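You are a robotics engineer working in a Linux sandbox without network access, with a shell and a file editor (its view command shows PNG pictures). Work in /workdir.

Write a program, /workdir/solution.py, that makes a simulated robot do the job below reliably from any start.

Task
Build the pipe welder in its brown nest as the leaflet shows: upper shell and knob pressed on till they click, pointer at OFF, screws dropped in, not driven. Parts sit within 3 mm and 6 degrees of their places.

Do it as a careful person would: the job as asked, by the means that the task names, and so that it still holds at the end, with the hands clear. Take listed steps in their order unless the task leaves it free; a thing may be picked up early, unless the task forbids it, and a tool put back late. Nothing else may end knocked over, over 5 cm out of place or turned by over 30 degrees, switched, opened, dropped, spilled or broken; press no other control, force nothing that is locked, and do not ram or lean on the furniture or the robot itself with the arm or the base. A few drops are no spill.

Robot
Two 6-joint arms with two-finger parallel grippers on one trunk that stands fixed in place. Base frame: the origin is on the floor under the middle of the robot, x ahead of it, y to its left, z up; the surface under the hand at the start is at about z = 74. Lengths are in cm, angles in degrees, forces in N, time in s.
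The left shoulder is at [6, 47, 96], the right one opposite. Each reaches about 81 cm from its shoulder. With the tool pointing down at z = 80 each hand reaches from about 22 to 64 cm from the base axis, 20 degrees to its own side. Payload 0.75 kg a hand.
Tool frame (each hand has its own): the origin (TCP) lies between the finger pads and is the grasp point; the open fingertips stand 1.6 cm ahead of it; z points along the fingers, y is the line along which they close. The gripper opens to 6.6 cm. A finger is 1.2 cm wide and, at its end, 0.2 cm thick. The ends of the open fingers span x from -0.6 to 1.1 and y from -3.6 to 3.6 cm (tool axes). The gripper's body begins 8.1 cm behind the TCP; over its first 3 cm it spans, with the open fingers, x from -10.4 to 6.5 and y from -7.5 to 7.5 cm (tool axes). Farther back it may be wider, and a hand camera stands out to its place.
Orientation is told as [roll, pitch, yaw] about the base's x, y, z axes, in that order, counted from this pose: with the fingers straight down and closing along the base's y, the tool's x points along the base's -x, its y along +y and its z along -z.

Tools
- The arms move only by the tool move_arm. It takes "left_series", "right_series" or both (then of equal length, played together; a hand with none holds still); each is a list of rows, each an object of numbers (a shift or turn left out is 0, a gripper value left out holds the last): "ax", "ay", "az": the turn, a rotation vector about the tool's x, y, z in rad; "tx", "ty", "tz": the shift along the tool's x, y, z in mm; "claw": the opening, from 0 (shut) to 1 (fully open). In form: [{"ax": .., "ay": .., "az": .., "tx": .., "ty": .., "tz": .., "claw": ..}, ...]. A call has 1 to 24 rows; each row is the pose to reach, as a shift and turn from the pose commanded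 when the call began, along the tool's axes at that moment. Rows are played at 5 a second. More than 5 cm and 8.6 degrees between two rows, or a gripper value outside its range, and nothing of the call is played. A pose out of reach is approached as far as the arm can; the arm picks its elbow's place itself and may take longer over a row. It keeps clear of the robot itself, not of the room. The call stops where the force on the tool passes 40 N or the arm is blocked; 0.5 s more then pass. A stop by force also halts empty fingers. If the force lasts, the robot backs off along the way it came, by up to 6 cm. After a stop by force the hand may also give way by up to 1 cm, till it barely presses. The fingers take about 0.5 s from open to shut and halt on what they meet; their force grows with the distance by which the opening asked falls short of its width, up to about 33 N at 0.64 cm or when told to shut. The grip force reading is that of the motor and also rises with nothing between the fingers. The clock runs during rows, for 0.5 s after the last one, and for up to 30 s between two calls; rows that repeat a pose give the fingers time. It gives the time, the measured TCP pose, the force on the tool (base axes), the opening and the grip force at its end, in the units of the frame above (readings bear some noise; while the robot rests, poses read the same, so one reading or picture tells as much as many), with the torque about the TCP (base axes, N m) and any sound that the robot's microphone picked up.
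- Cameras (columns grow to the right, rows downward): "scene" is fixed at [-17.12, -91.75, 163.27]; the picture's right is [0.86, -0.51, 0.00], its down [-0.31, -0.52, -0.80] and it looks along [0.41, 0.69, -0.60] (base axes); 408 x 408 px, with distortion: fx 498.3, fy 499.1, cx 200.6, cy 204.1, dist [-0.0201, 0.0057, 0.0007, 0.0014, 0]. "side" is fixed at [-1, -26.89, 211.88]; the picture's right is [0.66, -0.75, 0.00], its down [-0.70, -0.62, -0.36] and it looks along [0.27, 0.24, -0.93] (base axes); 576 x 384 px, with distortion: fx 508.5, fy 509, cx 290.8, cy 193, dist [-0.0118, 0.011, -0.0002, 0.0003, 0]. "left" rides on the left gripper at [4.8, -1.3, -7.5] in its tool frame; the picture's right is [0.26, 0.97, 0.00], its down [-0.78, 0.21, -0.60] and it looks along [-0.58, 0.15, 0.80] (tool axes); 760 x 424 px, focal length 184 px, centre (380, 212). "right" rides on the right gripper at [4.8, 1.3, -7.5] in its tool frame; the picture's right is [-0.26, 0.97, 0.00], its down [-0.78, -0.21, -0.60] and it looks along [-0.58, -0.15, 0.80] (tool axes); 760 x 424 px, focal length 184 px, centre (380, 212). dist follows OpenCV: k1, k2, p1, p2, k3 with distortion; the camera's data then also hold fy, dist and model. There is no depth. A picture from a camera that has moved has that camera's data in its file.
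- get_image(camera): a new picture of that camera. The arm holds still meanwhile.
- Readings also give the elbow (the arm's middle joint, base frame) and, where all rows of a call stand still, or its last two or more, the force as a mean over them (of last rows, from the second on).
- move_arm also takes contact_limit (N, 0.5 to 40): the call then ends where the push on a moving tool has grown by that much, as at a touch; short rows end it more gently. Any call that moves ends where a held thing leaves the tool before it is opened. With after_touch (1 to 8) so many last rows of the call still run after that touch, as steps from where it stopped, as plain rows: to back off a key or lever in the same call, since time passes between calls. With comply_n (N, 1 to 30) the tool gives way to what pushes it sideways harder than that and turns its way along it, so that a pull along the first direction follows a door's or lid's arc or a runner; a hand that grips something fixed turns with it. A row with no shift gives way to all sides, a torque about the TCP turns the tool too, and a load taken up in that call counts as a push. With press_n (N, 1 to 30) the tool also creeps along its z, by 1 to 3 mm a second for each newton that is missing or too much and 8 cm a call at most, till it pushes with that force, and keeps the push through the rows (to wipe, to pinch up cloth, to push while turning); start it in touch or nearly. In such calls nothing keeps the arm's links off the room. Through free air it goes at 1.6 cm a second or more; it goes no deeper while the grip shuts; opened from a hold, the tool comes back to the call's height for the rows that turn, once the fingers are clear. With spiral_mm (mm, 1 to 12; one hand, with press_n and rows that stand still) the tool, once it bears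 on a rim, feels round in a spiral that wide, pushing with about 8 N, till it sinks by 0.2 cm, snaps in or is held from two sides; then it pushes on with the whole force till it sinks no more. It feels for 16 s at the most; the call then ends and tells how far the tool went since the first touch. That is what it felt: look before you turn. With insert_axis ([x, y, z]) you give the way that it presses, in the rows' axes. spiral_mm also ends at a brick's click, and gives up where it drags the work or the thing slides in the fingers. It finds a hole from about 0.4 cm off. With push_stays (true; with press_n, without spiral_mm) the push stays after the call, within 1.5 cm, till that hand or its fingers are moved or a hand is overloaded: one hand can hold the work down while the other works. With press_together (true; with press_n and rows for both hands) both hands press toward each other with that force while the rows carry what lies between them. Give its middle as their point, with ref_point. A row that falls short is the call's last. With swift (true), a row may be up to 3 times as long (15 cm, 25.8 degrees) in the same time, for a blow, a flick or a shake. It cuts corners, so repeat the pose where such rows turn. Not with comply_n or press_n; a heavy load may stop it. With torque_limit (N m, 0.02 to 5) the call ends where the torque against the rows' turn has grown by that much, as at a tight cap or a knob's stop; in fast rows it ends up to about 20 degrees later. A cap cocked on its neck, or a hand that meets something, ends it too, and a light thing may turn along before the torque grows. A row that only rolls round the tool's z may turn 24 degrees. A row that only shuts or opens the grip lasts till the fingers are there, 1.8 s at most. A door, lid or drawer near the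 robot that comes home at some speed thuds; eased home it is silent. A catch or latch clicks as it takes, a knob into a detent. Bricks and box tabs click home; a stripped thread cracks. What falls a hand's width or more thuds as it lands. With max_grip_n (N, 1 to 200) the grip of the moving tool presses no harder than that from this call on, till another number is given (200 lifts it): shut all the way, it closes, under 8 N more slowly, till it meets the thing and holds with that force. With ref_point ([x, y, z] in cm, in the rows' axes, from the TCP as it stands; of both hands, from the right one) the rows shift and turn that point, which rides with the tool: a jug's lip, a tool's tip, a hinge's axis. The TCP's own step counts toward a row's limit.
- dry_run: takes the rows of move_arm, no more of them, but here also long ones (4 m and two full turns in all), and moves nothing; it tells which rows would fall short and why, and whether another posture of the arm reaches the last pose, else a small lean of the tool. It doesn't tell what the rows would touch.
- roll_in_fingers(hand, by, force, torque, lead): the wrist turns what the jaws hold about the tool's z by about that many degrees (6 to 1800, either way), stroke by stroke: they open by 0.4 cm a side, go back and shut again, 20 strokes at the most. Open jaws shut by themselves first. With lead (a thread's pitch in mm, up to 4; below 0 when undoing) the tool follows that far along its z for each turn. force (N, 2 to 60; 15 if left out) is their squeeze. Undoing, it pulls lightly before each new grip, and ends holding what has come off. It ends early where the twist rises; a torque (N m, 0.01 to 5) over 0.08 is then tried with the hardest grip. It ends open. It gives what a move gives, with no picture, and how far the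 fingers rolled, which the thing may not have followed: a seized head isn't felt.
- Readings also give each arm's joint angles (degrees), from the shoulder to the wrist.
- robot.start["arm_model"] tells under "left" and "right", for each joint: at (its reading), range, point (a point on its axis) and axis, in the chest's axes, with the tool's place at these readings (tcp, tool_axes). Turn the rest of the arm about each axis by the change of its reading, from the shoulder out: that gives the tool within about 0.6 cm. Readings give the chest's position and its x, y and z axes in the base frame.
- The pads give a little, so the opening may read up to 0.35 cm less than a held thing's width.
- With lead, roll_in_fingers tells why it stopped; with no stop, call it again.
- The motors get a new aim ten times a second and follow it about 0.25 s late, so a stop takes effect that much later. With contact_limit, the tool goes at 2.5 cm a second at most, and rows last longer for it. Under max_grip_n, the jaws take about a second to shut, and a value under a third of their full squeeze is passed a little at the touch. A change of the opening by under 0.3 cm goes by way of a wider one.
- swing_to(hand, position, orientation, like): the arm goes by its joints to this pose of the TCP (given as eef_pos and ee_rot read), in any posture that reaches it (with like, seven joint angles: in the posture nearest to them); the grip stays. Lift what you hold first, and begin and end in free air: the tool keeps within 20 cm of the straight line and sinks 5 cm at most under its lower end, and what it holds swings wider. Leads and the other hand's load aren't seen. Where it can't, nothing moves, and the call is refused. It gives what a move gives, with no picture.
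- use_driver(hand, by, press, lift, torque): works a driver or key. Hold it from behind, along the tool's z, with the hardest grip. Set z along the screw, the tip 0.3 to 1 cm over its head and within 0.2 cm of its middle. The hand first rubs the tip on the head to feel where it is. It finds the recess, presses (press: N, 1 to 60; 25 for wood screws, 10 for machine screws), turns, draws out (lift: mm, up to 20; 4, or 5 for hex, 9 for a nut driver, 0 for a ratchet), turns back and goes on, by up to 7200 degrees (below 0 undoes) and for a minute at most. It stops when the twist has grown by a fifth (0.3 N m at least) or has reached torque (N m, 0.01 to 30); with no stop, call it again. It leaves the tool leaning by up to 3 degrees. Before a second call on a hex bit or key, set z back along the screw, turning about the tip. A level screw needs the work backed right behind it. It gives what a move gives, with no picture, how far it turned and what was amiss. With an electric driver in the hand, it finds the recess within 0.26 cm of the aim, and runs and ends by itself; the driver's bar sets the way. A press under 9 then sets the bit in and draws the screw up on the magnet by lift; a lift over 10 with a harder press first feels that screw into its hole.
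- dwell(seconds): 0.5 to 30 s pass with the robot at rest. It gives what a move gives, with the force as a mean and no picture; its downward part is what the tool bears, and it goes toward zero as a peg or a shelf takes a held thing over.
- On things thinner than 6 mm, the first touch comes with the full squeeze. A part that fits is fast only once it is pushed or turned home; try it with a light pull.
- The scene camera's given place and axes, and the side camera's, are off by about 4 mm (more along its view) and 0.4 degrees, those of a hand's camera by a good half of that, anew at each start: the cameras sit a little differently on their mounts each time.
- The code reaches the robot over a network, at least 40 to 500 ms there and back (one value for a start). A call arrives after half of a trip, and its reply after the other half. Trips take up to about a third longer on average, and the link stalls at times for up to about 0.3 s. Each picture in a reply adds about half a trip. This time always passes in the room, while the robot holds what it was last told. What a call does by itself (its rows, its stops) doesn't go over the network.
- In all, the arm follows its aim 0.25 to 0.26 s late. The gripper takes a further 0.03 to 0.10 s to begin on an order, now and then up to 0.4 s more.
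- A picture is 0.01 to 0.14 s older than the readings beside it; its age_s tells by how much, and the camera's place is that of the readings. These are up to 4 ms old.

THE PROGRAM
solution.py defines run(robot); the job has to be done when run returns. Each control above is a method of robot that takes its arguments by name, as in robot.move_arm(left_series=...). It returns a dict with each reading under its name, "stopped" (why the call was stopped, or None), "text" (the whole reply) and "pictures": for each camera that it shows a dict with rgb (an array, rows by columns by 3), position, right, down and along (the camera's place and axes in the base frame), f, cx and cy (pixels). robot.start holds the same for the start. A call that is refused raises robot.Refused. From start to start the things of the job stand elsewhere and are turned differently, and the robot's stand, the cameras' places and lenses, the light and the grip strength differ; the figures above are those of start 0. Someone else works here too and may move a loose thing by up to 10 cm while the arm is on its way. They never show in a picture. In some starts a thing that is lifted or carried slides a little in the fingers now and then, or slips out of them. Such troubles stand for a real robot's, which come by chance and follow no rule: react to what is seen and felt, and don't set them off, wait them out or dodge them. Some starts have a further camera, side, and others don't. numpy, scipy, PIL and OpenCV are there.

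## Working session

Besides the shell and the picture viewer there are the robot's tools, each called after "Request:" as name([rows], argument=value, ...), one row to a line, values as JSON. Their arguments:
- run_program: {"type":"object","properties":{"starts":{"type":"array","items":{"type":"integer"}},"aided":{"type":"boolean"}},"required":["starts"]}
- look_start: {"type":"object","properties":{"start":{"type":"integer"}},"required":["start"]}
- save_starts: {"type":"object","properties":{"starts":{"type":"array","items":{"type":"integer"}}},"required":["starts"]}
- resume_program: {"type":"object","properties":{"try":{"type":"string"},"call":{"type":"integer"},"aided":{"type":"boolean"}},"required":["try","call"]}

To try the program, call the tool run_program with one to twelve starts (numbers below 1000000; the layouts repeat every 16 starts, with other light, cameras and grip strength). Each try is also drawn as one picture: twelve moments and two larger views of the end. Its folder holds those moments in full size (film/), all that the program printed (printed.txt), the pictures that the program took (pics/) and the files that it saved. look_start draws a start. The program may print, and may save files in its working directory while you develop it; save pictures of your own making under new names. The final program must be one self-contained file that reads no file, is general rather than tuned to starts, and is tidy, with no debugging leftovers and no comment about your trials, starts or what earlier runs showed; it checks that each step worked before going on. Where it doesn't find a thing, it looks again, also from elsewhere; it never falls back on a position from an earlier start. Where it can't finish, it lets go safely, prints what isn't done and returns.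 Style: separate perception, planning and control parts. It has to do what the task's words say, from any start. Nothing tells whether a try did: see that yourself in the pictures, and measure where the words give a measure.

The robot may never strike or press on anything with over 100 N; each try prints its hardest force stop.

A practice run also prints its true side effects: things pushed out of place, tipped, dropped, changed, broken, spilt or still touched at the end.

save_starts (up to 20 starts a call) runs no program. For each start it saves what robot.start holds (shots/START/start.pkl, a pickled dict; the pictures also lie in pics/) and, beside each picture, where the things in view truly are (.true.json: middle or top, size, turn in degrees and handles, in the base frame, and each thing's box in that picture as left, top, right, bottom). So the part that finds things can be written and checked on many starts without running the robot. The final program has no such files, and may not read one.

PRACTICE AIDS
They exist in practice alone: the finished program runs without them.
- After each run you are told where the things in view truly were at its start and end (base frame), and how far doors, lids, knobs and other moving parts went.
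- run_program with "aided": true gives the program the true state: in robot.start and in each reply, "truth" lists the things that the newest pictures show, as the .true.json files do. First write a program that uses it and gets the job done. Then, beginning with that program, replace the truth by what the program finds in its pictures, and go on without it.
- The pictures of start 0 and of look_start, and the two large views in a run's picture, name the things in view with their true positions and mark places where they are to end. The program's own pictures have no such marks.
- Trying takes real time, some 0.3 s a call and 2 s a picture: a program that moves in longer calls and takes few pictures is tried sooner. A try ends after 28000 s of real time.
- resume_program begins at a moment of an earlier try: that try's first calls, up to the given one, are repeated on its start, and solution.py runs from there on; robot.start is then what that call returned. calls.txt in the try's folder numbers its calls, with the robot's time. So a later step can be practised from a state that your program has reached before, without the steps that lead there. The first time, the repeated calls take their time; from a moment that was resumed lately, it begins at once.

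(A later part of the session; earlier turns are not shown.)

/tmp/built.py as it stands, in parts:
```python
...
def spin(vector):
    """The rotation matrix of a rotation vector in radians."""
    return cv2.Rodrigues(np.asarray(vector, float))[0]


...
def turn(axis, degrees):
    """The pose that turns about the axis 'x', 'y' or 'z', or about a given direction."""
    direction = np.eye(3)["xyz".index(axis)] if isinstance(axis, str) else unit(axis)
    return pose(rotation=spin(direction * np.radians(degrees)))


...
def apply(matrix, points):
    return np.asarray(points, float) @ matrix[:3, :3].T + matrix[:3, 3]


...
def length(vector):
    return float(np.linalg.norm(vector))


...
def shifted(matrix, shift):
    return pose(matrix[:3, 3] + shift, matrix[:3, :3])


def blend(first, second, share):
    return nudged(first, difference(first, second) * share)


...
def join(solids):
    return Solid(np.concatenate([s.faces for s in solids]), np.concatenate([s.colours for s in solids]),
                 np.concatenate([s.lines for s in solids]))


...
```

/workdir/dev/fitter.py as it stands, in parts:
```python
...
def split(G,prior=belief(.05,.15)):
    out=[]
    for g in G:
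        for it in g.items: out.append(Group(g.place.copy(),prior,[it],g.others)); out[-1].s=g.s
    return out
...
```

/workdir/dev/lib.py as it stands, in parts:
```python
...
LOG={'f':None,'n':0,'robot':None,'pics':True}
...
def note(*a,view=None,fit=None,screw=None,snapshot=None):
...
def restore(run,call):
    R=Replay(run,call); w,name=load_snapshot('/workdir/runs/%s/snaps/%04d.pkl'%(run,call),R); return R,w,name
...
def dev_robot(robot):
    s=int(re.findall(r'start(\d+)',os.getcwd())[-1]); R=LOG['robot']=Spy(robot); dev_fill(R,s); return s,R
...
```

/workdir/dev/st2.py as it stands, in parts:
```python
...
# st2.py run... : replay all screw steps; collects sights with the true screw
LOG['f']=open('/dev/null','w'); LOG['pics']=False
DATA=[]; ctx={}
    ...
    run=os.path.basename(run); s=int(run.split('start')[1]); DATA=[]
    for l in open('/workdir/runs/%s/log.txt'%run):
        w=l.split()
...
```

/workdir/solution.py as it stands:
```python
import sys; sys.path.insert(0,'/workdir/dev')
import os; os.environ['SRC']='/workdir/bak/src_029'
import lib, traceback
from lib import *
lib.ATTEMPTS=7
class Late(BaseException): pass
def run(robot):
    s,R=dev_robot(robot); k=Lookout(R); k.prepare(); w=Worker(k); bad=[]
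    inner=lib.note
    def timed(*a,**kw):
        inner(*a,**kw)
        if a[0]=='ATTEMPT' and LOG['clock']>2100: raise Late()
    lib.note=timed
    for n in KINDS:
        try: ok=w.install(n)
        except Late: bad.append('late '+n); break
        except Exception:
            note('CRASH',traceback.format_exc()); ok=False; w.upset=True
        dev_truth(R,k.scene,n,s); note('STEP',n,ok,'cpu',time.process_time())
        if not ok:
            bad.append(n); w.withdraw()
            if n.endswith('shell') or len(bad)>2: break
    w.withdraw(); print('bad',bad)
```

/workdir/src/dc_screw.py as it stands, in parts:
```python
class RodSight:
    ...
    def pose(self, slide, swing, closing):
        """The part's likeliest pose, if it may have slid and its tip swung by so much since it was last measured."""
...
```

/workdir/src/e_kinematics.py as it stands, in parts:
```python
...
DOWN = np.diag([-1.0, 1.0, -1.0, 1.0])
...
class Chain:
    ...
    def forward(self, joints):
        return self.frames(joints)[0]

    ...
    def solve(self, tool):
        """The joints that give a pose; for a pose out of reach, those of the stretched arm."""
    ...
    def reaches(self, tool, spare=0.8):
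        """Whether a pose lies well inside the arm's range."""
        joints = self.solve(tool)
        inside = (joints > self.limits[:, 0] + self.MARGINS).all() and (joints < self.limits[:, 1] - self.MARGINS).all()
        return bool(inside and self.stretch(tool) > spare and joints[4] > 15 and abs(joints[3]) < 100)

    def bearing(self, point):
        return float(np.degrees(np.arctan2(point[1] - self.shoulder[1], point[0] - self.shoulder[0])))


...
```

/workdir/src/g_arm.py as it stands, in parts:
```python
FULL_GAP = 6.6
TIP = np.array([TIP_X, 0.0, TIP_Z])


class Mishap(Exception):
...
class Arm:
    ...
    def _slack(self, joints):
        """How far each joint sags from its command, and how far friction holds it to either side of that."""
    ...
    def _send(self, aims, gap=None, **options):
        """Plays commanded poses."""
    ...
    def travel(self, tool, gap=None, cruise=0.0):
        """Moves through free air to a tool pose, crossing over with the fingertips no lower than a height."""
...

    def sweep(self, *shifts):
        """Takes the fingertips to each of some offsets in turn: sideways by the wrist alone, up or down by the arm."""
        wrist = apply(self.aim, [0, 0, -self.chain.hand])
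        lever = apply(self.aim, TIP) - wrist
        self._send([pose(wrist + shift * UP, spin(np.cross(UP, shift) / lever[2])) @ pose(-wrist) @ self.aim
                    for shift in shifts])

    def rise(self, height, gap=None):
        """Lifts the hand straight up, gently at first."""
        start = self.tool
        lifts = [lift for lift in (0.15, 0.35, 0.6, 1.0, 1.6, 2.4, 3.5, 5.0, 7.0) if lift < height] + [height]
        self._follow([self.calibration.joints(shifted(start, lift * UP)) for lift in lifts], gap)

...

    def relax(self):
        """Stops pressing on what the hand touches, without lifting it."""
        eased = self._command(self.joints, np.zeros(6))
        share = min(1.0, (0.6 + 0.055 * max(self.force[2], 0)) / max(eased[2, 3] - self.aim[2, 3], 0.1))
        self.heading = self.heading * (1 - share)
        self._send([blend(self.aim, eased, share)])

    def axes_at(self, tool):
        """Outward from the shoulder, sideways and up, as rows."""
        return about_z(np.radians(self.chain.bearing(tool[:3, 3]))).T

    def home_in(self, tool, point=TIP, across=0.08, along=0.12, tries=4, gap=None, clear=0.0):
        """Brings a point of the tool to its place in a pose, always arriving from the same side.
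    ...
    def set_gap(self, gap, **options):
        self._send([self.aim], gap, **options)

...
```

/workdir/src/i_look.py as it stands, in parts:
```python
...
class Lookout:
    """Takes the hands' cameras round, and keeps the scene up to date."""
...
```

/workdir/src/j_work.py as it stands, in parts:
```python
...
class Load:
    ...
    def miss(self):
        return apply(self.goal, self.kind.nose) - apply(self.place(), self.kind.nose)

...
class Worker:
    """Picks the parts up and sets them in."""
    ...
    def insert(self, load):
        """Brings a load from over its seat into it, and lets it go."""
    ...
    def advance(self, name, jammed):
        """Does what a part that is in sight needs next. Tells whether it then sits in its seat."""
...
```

View /workdir/v/a.png

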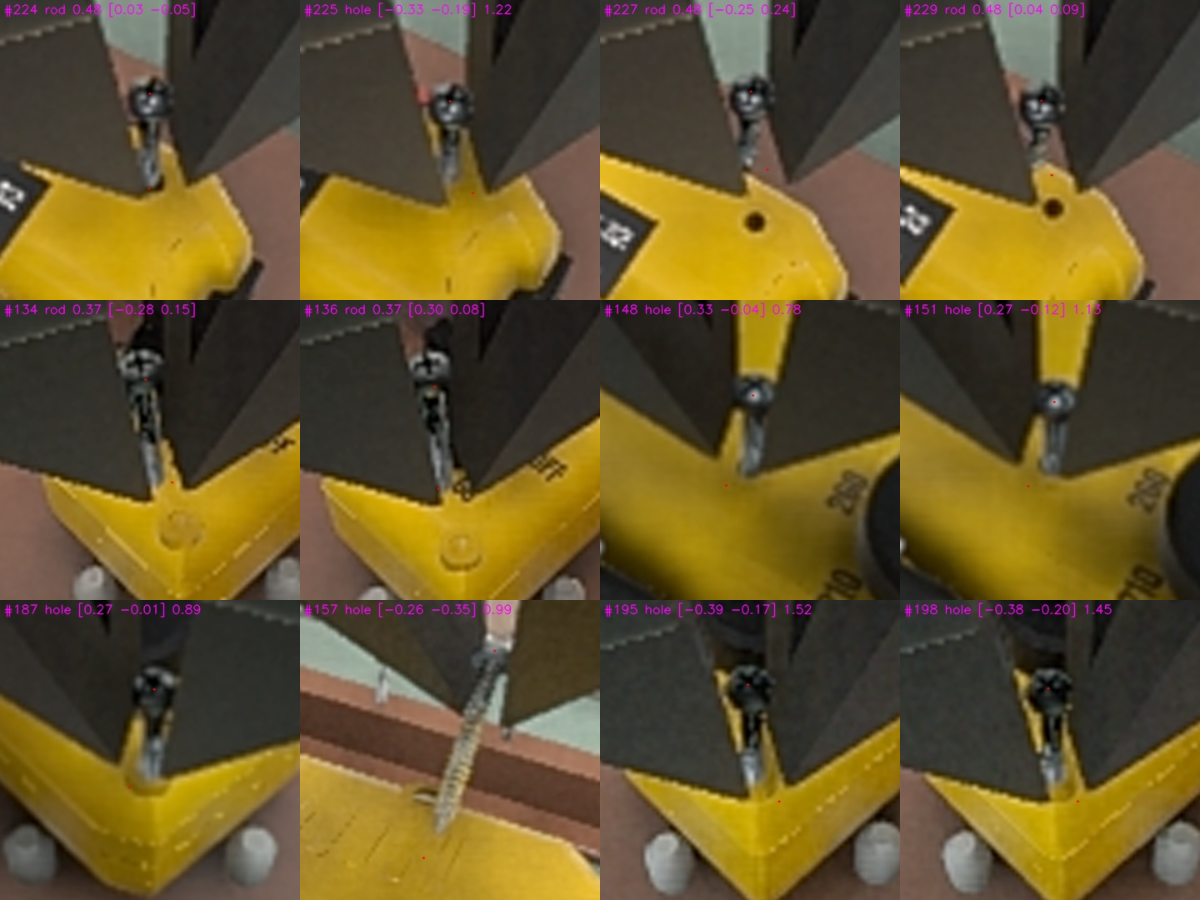

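```bash
cd /workdir/dev; cat > st3.py <<'EOF'
from lib import *
import lib
LOG['f']=open('/dev/null','w'); LOG['pics']=False
class Done(BaseException): pass
ctx={}
o_send=Arm._send
def send(arm,*a,**k):
    o_send(arm,*a,**k); wk=ctx['wk']; f=sys._getframe(1); names=[]
    while f: names.append(f.f_code.co_name); f=f.f_back
    if 'tool' in ctx and wk.load is None and 'rise' not in names:
        ctx['out'].append('%s%s'%({'home_in':'h','set_gap':'g'}[[n for n in names if n in('home_in','set_gap')][0]],(10*arm.axes_at(ctx['tool'])@(apply(arm.tool,TIP)-apply(ctx['tool'],TIP))).round(1)))
    if wk.load is not None and 'land' in names:
        L=wk.load; ctx['out'].append('%s%sF%.0f'%('H' if 'home_in' in names else 's',(10*arm.axes_at(arm.tool)@(-L.miss()-L.kind.entry*UP)).round(1),arm.force[2]))
Arm._send=send
o_h=Arm.home_in
def hi(arm,tool,*a,**k):
    if ctx['wk'].load is None: ctx['tool']=tool
    return o_h(arm,tool,*a,**k)
Arm.home_in=hi
o_l=Worker.land
def land(w,L): ctx['out'].append('\n     '); o_l(w,L); raise Done
Worker.land=land
for run in sys.argv[1:]:
    run=run.replace('_','_start')
    for l in open('/workdir/runs/%s/log.txt'%run):
        w=l.split()
        if len(w)>3 and w[2]=='ATTEMPT' and w[3]=='screw' and w[5]=='0':
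            R,wk,name=restore(run,int(w[1][1:])); ctx.clear(); ctx.update(wk=wk,out=[])
            try: wk.advance(name,False)
            except (Mishap,SystemExit,StopIteration,Done) as e: pass
            print(run[-2:],name[-1],re.sub(r'\[ +','[',re.sub(r'(?<=\S) +(?=[-\d])',' ',' '.join(ctx['out']))).replace(' ]',']'))
EOF
SRC=/workdir/bak/src_029 python st3.py 029_50 029_51 029_47 029_45
```

```text
50 1 h[1.7 -0.8 2.2] h[-0.7 0.9 -0.7] h[0.1 -0.5 -0.5] g[0.8 -1. -0.2] g[1.2 -1.2 -0.] 
      H[0.7 0.9 2.8]F2 H[-0.7 -0.6 1.8]F2 H[-0.5 -0.3 4.2]F3 s[-0.1 -0.5 1.8]F2 s[-0.1 -0.5 0.6]F2 s[0.3 -0.4 -1.5]F2 s[0.1 -0.5 -3.5]F2
50 2 h[0.6 -0.1 1.4] h[1.5 0.2 1.6] h[-0.9 0.2 -0.8] h[-0.6 -0.2 -0.9] g[0.4 -0.4 -0.5] g[1.2 -0.2 -0.3] 
      H[1. -0.3 4.3]F3 H[0.4 0.3 2.8]F2 s[0.2 0.1 1.3]F3 s[-0.1 0.5 -0.2]F3 s[0.5 0.4 -1.3]F4 s[0.9 0.4 -1.3]F4 s[0. -0.1 -5.7]F3
50 3 h[-1.5 1.3 -3.8] h[-0.2 0.7 1.7] h[1.5 -0.5 0.6] h[1.1 -0.7 2.7] g[-1.1 -0.5 -1.9] g[-0.5 -0.3 -2.3] 
      H[0.9 1.8 2.8]F3 H[-0.5 0.9 1.6]F2 H[0.4 0. 3.2]F2 s[0.2 0.2 1.5]F3 s[0.4 0.1 -0.3]F2 s[0.4 0.3 -2.4]F2 s[0.4 0.5 -4.]F3
50 4 h[-1.2 1.8 -0.3] h[0.4 -0.6 1.9] h[0.8 0.3 0.5] h[-0.8 0. -1.1] g[-2.6 0. -3.6] g[-2.9 0. -3.9] 
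      H[1.3 1.7 4.4]F2 H[-0.8 -0.3 2.5]F2 H[0.5 -0.6 3.6]F2 s[-0.2 -0.7 1.6]F2 s[0.6 -0.7 0.7]F7
50 5 h[0.1 1.4 -1.7] h[1.3 -0.2 1.8] h[-1.2 -0.2 -1.4] h[-0.8 -0.1 -1.] g[-1.4 0.5 -2.6] g[-0.1 0.2 -2.6] 
      H[-0.3 1.7 3.3]F1 H[0.6 -0.4 3.4]F2 H[-0.2 0.2 3.5]F2 s[0.1 0.2 1.5]F2 s[0.8 0.3 1.]F4 s[1.4 0.4 0.8]F7
51 1 h[2. -0. 0.9] h[-0.6 1. -0.9] h[-0.6 -1. -0.7] h[0.3 -0.2 0.1] g[-1.1 -0.8 -2.] g[-1. -0.7 -2.1] 
      H[0.6 -0.7 2.4]F2 H[-0.6 -0.7 2.4]F-0 H[-0.6 0.2 2.7]F2 s[-0.3 0.3 1.2]F2 s[0. 0.4 0.9]F2 s[-0.4 0.4 -0.7]F5
51 2 h[1.3 -0.6 -0.4] h[0.9 0.4 1.] h[-2. 1.5 -1.8] h[2.1 -0.9 3.] g[1.7 -1.4 2.5] g[1.2 -1. 2.2] 
      H[0.7 0.4 2.1]F2 H[0.1 -0.7 2.4]F2 H[0.3 0.1 4.1]F3 s[0.1 -0. 2.3]F2 s[-0.3 -0.1 0.1]F3 s[-0.2 0.1 -1.4]F2 s[-1.2 -0.4 -4.3]F2
51 3 h[0.1 -1.1 -1.4] h[-0.4 0.5 -0.] g[-0.8 0.3 -2.8] g[-0.6 -0.3 -2.6]
51 4 h[-0.8 0.1 -1.] h[-0.6 0.2 -0.6] g[-0.9 -0.2 -1.8] g[0.2 -0.5 -1.8] 
      H[1.6 -0.8 3.6]F3 H[-0.1 0.1 3.5]F2 s[-0.6 -0.1 1.1]F2 s[-0.4 -0.1 -0.5]F2 s[-0.2 -0.1 -1.3]F4 s[-0.5 -0.1 -3.6]F2
51 5 h[3.6 -0.4 5.5] h[-2.2 -0. -2.8] h[-1. 0.6 -2.1] h[1.5 -0.9 2.] g[1.9 -0.8 1.8] g[1. -0.5 0.]
47 1 h[4.1 -0.6 3.7] h[-2.4 -1.1 -0.7] h[0.2 -0.3 -0.6] g[0.6 -0.2 -1.2] g[0.9 -0.3 -1.2] 
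      H[0.8 -1. 3.3]F2 H[-1.5 0.1 0.2]F2 H[1.4 -0.9 7.]F2 s[1.4 -1. 4.5]F2 s[0.5 -1.1 1.7]F2 s[-0.1 -1. 0.1]F1 s[-0.6 -1. -2.8]F2 s[-0.9 -1.2 -3.8]F3
47 2 h[3.7 -0.5 5.8] h[-3.3 -0.5 -3.2] h[-2.4 -0. -1.9] h[0.1 -0.5 0.3] g[0.4 -1.3 0.2] g[0.2 -0.5 0.1]
47 3 h[1.3 -0.3 3.6] h[0.8 0.3 2.] h[1.2 0.1 -0.1] h[1.9 -0.1 3.3] g[1.8 -1. 2.3] g[1.6 -0.4 2.1] 
      H[2.8 -0.9 5.1]F3 H[1.3 0.9 4.8]F2 H[-3.8 -0.6 -0.2]F2 s[-4.2 -0.2 -1.]F2 s[-4.9 -0.3 -4.3]F1
47 4 h[5.6 -1.9 6.4] h[-0.7 -1.6 -2.] h[3.4 1.5 5.4] h[-1.9 0.8 -2.3] g[-1. 0.6 -2.5] g[-0.6 1. -2.3] 
      H[4.3 -1.6 5.6]F2 H[-1.2 1. 2.6]F2 H[0.3 0.1 2.6]F2 s[0.5 0.2 1.]F2 s[0.9 0.5 -0.5]F2 s[1.7 0.4 -0.8]F3 s[1.8 0.2 -0.9]F4 s[2.4 0.7 -1.3]F7
47 5 h[1. -0. 1.1] h[1.9 1.1 1.2] h[-2.3 1.4 -0.1] h[-0.9 0.1 -1.6] g[-0.4 1.1 -2.1] g[1.5 0.9 -2.7] 
      H[1.7 0.7 4.]F1 H[2. -1.6 4.5]F2 H[-0.2 0.5 4.1]F2 s[-0.6 0.6 1.6]F3 s[-0.4 0.4 0.2]F3 s[-0.1 0.7 -0.6]F5
45 1 h[1.5 -0.4 2.5] h[0.9 0.7 1.3] h[-0.5 0.1 1.2] g[-1.5 0. -1.2] g[-2.7 -0.4 -2.4] 
      H[0.6 -0.9 3.7]F3 H[0.5 0.4 2.7]F2 H[-0.3 0.9 2.7]F2 s[-0.2 0.7 1.2]F2 s[-0.9 0.7 -0.4]F4 s[0.6 0.9 -0.6]F7
45 2 h[3.2 -1. 2.] h[-0.7 -0.5 1.1] h[-3.3 -0.8 -4.8] h[0.3 1.1 2.3] g[0.6 -0.2 2.1] g[0.2 -0.1 1.9] 
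      H[1.1 -1.9 3.2]F2 H[0. -0.3 3.7]F2 s[-0. -0.1 1.7]F2 s[-0.3 -0.3 -0.3]F2 s[-0.6 -0.2 -1.8]F2 s[-0.7 -0.1 -4.]F3
45 3 h[-0. -1.5 -0.9] h[0.5 -0.7 -0.6] h[-1.7 0.9 -1.] h[1.8 -1.2 2.] g[0.1 -1. -1.] g[0.1 -1. -1.] 
      H[0.4 -2. 0.6]F2 H[2.1 0.1 5.8]F3 H[-1.1 0.6 2.1]F2 s[-1.8 0.8 0.4]F2 s[-1.2 0.6 -0.4]F1 s[-1.2 0.8 -1.5]F2 s[-1.7 -0.3 -4.4]F2
45 4 h[2.6 -3.8 0.6] h[0.7 0.8 0.4] h[-1.1 -1.6 -1.7] h[0.8 0.5 -0.1] g[-0.6 -0.4 -2.4] g[0. -0.5 -2.9] 
      H[3.4 -3.3 2.6]F1 H[-1.2 0.4 2.1]F1 H[0.5 -0.8 4.7]F2 s[-0.2 -0.4 0.6]F2 s[-0.8 -0.2 -1.7]F2 s[-1.1 -0.1 -3.]F2 s[-1. -0.2 -3.5]F2
```

```bash
cd /workdir; python - <<'EOF'
p='src/g_arm.py'; s=open(p).read()
a=s.index('    def sweep(self'); b=s.index('    def rise(self')
s=s[:a]+'''    def _swept(self, shift, point):
        """The command that shifts a point of the tool: sideways by the wrist alone, up or down by the arm."""
        wrist = apply(self.aim, [0, 0, -self.chain.hand])
        lever = apply(self.aim, point) - wrist
        return pose(wrist + shift * UP, spin(np.cross(UP, shift) / lever[2])) @ pose(-wrist) @ self.aim

    def sweep(self, *shifts):
        """Takes the fingertips to each of some offsets in turn."""
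        self._send([self._swept(shift, TIP) for shift in shifts])

    def steer(self, shift, point):
        """Shifts a point of the tool a little, taking up the play of the wrist's joints where they turn back."""
        joints = self.chain.solve(self._swept(shift, point))
        change = (joints - self.chain.solve(self.aim)) * [0, 0, 0, 1, 1, 0]
        heading = np.where(np.abs(change) > 0.08, np.sign(change), self.heading)
        aim = self.chain.forward(joints + PLAY * (heading - self.heading) * self._slack(joints)[1])
        self.heading = heading
        self._send([aim])

'''+s[b:]
s=s.replace("TIP = np.array([TIP_X, 0.0, TIP_Z])\n","TIP = np.array([TIP_X, 0.0, TIP_Z])\nPLAY = 0.6\n")
s=s.replace('''    def relax(self):
        """Stops pressing on what the hand touches, without lifting it."""''','''    def relax(self, gap=None):
        """Stops pressing on what the hand touches, and creeping on, without lifting it."""''').replace("self._send([blend(self.aim, eased, share)])","self._send([blend(self.aim, eased, share)], gap)")
open(p,'w').write(s)
EOF
grep -n "def solve" -A22 src/e_kinematics.py | head -40
cat > dev/sol_steer.py <<'EOF'
import sys; sys.path.insert(0,'/workdir/dev')
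import lib
from lib import *
def run(robot):
    s,R=dev_robot(robot); lk=Lookout(R); rng=np.random.default_rng(s); arm=lk.arms[s%2]; sg=1 if arm.side=='left' else -1
    P=TIP+[.5,0,1.9]
    for rep in range(9):
        if rep%3==0:
            for _ in range(50):
                x,y=rng.uniform(36,57),rng.uniform(-8,12)*sg; lean=rng.choice([16,24,-16])
                tool=pose([x,y,88])@turn('z',arm.chain.bearing([x,y,88])+rng.uniform(-60,60))@DOWN@turn('y',-lean)
                if arm.chain.reaches(shifted(tool,2*UP),2): break
        for play in (0,.6,1.0):
            lib.PLAY=play; arm.travel(shifted(tool,2*UP),1.6); goal=apply(tool,P); A=arm.axes_at(tool); out=[]
            arm.home_in(shifted(tool,.45*UP),P,.15,.3,2)
            for step in range(10):
                miss=goal-apply(arm.tool,P); out.append((-10*A@miss).round(1))
                if miss[2]>-.04: break
                arm.steer(miss*[1,1,0]-(.17 if length(miss[:2])<.09 or step>5 else 0.0 if miss[2]>-.3 else .1)*UP,P)
            t0=apply(arm.tool,P); arm.relax(.3); t1=apply(arm.tool,P); arm.set_gap(1.6); t2=apply(arm.tool,P)
            note('STEER',play,len(out),*out,'relax',10*A@(t1-t0),10*A@(t2-t0))
EOF
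cp dev/sol_steer.py solution.py
```

```text
57:    def solve(self, tool):
58-        """The joints that give a pose; for a pose out of reach, those of the stretched arm."""
59-        wrist = tool[:3, 3] - self.hand * tool[:3, 2] - self.shoulder
60-        cosine = (wrist @ wrist - self.upper ** 2 - self.fore ** 2) / (2 * self.upper * self.fore)
61-        bend = np.arccos(np.clip(cosine, -1, 1))
62-        waist = np.arctan2(wrist[1], wrist[0])
63-        upper = np.arctan2(length(wrist[:2]), wrist[2]) - np.arctan2(
64-            self.fore * np.sin(bend), self.upper + self.fore * np.cos(bend))
65-        rest = (about_z(waist) @ about_y(upper + bend)).T @ tool[:3, :3]
66-        return np.degrees([waist, upper - self.crook, bend + self.crook, np.arctan2(rest[1, 2], rest[0, 2]),
67-                           np.arccos(np.clip(rest[2, 2], -1, 1)), np.arctan2(rest[2, 1], -rest[2, 0])])
68-
69-    def reaches(self, tool, spare=0.8):
70-        """Whether a pose lies well inside the arm's range."""
71-        joints = self.solve(tool)
72-        inside = (joints > self.limits[:, 0] + self.MARGINS).all() and (joints < self.limits[:, 1] - self.MARGINS).all()
73-        return bool(inside and self.stretch(tool) > spare and joints[4] > 15 and abs(joints[3]) < 100)
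74-
75-    def bearing(self, point):
76-        return float(np.degrees(np.arctan2(point[1] - self.shoulder[1], point[0] - self.shoulder[0])))
77-
78-
79-class Calibration:
```

Request:
run_program(starts=[44,45,47,50])

```text
start 44: the program ran to its end; ended at 249 s after 226 calls; force stops 0; side effects: none; picture: runs/030_start44/film.png
truly, at the start (base frame, cm): lower shell middle [35.7, 19.0, 74.9], turned -14.0 degrees; heater unit middle [53.4, 19.8, 76.1], turned -57.0 degrees; green indicator middle [47.7, -31.6, 76.2], turned -90.0 degrees; red indicator middle [47.7, -36.2, 76.2], turned -90.0 degrees; lamp keeper middle [61.0, -21.6, 74.6], turned -46.0 degrees; shaft bush middle [37.7, -49.6, 74.6], turned 154.0 degrees; dial thermostat middle [30.5, -24.9, 76.1], turned 86.0 degrees; terminal block middle [60.8, -3.3, 75.0], turned -87.0 degrees; blue capacitor middle [31.8, -20.4, 75.0], turned 176.0 degrees; rocker switch middle [30.8, 0.0, 74.8], turned -56.0 degrees; mains inlet middle [57.1, -27.5, 74.7], turned 75.0 degrees; mica shield middle [58.4, -43.0, 76.0], turned -90.0 degrees; upper shell middle [37.1, -39.5, 74.9], turned -88.0 degrees; pointer knob middle [52.4, -43.5, 75.4], turned 83.0 degrees
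truly, at the end (base frame, cm): lower shell middle [35.7, 19.0, 74.9], turned -14.0 degrees; heater unit middle [53.4, 19.8, 76.1], turned -57.0 degrees; green indicator middle [47.7, -31.6, 76.2], turned -90.0 degrees; red indicator middle [47.7, -36.2, 76.2], turned -90.0 degrees; lamp keeper middle [61.0, -21.6, 74.6], turned -46.0 degrees; shaft bush middle [37.7, -49.6, 74.6], turned 154.0 degrees; dial thermostat middle [30.5, -24.9, 76.1], turned 86.0 degrees; terminal block middle [60.8, -3.3, 75.0], turned -87.0 degrees; blue capacitor middle [31.8, -20.4, 75.0], turned 176.0 degrees; rocker switch middle [30.8, 0.0, 74.8], turned -56.0 degrees; mains inlet middle [57.1, -27.5, 74.7], turned 75.0 degrees; mica shield middle [58.4, -43.0, 76.0], turned -90.0 degrees; upper shell middle [37.1, -39.5, 74.9], turned -88.0 degrees; pointer knob middle [52.4, -43.5, 75.4], turned 83.0 degrees; leaflet middle [75.4, -6.0, 87.3], turned -94.0 degrees

start 45: the program ran to its end; ended at 290 s after 216 calls; force stops 0; side effects: none; picture: runs/030_start45/film.png
truly, at the start (base frame, cm): lower shell middle [30.4, 42.9, 74.9], turned 162.0 degrees; heater unit middle [47.2, 28.9, 76.3], turned 77.0 degrees; green indicator middle [42.7, -16.6, 76.2], turned -90.0 degrees; red indicator middle [42.7, -21.2, 76.2], turned -90.0 degrees; lamp keeper middle [55.6, -32.9, 75.2], turned 13.0 degrees; shaft bush middle [57.9, -19.0, 74.6], turned 93.0 degrees; dial thermostat middle [32.4, -34.1, 76.1], turned 49.0 degrees; terminal block middle [61.2, -19.9, 75.0], turned 91.0 degrees; blue capacitor middle [42.4, -12.2, 74.4], turned 8.0 degrees; rocker switch middle [62.0, -27.0, 74.8], turned -98.0 degrees; mains inlet middle [57.6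, -28.5, 75.1], turned -94.0 degrees; mica shield middle [53.4, -28.0, 76.0], turned -90.0 degrees; upper shell middle [27.0, -22.9, 74.9], turned -91.0 degrees; pointer knob middle [40.3, -30.1, 75.4], turned 73.0 degrees; white test plug middle [47.1, -66.6, 74.6], turned -90.0 degrees; green test plug middle [47.1, -61.0, 74.6], turned -90.0 degrees
truly, at the end (base frame, cm): lower shell middle [30.4, 42.9, 74.9], turned 162.0 degrees; heater unit middle [47.2, 28.9, 76.3], turned 77.0 degrees; green indicator middle [42.7, -16.6, 76.2], turned -90.0 degrees; red indicator middle [42.7, -21.2, 76.2], turned -90.0 degrees; lamp keeper middle [55.6, -32.9, 75.2], turned 13.0 degrees; shaft bush middle [57.9, -19.0, 74.6], turned 93.0 degrees; dial thermostat middle [32.4, -34.1, 76.1], turned 49.0 degrees; terminal block middle [61.2, -19.9, 75.0], turned 91.0 degrees; blue capacitor middle [42.4, -12.2, 74.4], turned 8.0 degrees; rocker switch middle [62.0, -27.0, 74.8], turned -98.0 degrees; mains inlet middle [57.6, -28.5, 75.1], turned -94.0 degrees; mica shield middle [53.4, -28.0, 76.0], turned -90.0 degrees; upper shell middle [27.0, -22.9, 74.9], turned -91.0 degrees; pointer knob middle [40.3, -30.1, 75.4], turned 73.0 degrees; leaflet middle [70.3, 12.4, 87.3], turned -87.0 degrees; black test plug middle [47.1, -45.0, 74.6], turned -90.0 degrees

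start 47: the program ran to its end; ended at 249 s after 211 calls; force stops 0; side effects: none; picture: runs/030_start47/film.png
truly, at the start (base frame, cm): lower shell middle [33.5, 28.4, 74.9], turned -77.0 degrees; heater unit middle [54.8, 29.2, 76.0], turned 164.0 degrees; green indicator middle [47.7, -21.6, 76.2], turned -90.0 degrees; red indicator middle [47.7, -26.2, 76.2], turned -90.0 degrees; lamp keeper middle [66.4, -33.3, 74.6], turned -67.0 degrees; shaft bush middle [58.8, -23.6, 75.2], turned -59.0 degrees; dial thermostat middle [56.0, -11.8, 76.1], turned -13.0 degrees; terminal block middle [68.9, -26.1, 75.0], turned -83.0 degrees; blue capacitor middle [29.6, 4.1, 75.0], turned -106.0 degrees; rocker switch middle [30.8, -2.7, 74.8], turned 149.0 degrees; mains inlet middle [27.5, -15.5, 74.8], turned -67.0 degrees; mica shield middle [58.4, -33.0, 76.0], turned -90.0 degrees; upper shell middle [34.9, -30.6, 74.9], turned 105.0 degrees; pointer knob middle [49.2, -34.2, 75.4], turned -5.0 degrees
truly, at the end (base frame, cm): lower shell middle [33.5, 28.4, 74.9], turned -77.0 degrees; heater unit middle [54.8, 29.2, 76.0], turned 164.0 degrees; green indicator middle [47.7, -21.6, 76.2], turned -90.0 degrees; red indicator middle [47.7, -26.2, 76.2], turned -90.0 degrees; lamp keeper middle [66.4, -33.3, 74.6], turned -67.0 degrees; shaft bush middle [58.8, -23.6, 75.2], turned -59.0 degrees; dial thermostat middle [56.0, -11.8, 76.1], turned -13.0 degrees; terminal block middle [68.9, -26.1, 75.0], turned -83.0 degrees; blue capacitor middle [29.6, 4.1, 75.0], turned -106.0 degrees; rocker switch middle [30.8, -2.7, 74.8], turned 149.0 degrees; mains inlet middle [27.5, -15.5, 74.8], turned -67.0 degrees; mica shield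 middle [58.4, -33.0, 76.0], turned -90.0 degrees; shell screw middle [57.7, 9.0, 75.7], turned -90.0 degrees; shell screw middle [57.7, 5.5, 75.7], turned -90.0 degrees; shell screw middle [57.7, 2.0, 75.7], turned -90.0 degrees; shell screw middle [57.7, -1.5, 75.7], turned -90.0 degrees

start 50: the program ran to its end; ended at 260 s after 220 calls; force stops 0; side effects: none; picture: runs/030_start50/film.png
truly, at the start (base frame, cm): lower shell middle [30.3, 34.2, 74.9], turned -156.0 degrees; heater unit middle [45.8, 12.2, 75.8], turned 0.0 degrees; green indicator middle [42.7, -26.6, 76.2], turned -90.0 degrees; red indicator middle [42.7, -31.2, 76.2], turned -90.0 degrees; lamp keeper middle [63.0, -34.9, 74.6], turned -105.0 degrees; shaft bush middle [35.9, -23.2, 74.6], turned 17.0 degrees; dial thermostat middle [50.8, -29.1, 76.7], turned 13.0 degrees; terminal block middle [56.3, -20.1, 75.0], turned 28.0 degrees; blue capacitor middle [47.9, -0.7, 75.0], turned -85.0 degrees; rocker switch middle [38.4, -27.8, 74.8], turned -172.0 degrees; mains inlet middle [67.7, -32.4, 74.8], turned -8.0 degrees; mica shield middle [53.4, -38.0, 76.0], turned -90.0 degrees; upper shell middle [28.2, -34.4, 74.9], turned -103.0 degrees; pointer knob middle [47.5, -36.8, 75.4], turned 108.0 degrees
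truly, at the end (base frame, cm): lower shell middle [30.3, 34.2, 74.9], turned -156.0 degrees; heater unit middle [45.8, 12.2, 75.8], turned 0.0 degrees; green indicator middle [42.7, -26.6, 76.2], turned -90.0 degrees; red indicator middle [42.7, -31.2, 76.2], turned -90.0 degrees; lamp keeper middle [63.0, -34.9, 74.6], turned -105.0 degrees; shaft bush middle [35.9, -23.2, 74.6], turned 17.0 degrees; dial thermostat middle [50.8, -29.1, 76.7], turned 13.0 degrees; terminal block middle [56.3, -20.1, 75.0], turned 28.0 degrees; blue capacitor middle [47.9, -0.7, 75.0], turned -85.0 degrees; rocker switch middle [38.4, -27.8, 74.8], turned -172.0 degrees; mains inlet middle [67.7, -32.4, 74.8], turned -8.0 degrees; mica shield middle [53.4, -38.0, 76.0], turned -90.0 degrees; upper shell middle [28.2, -34.4, 74.9], turned -103.0 degrees; pointer knob middle [47.5, -36.8, 75.4], turned 108.0 degrees; leaflet middle [71.8, -0.3, 87.3], turned -86.0 degrees
```

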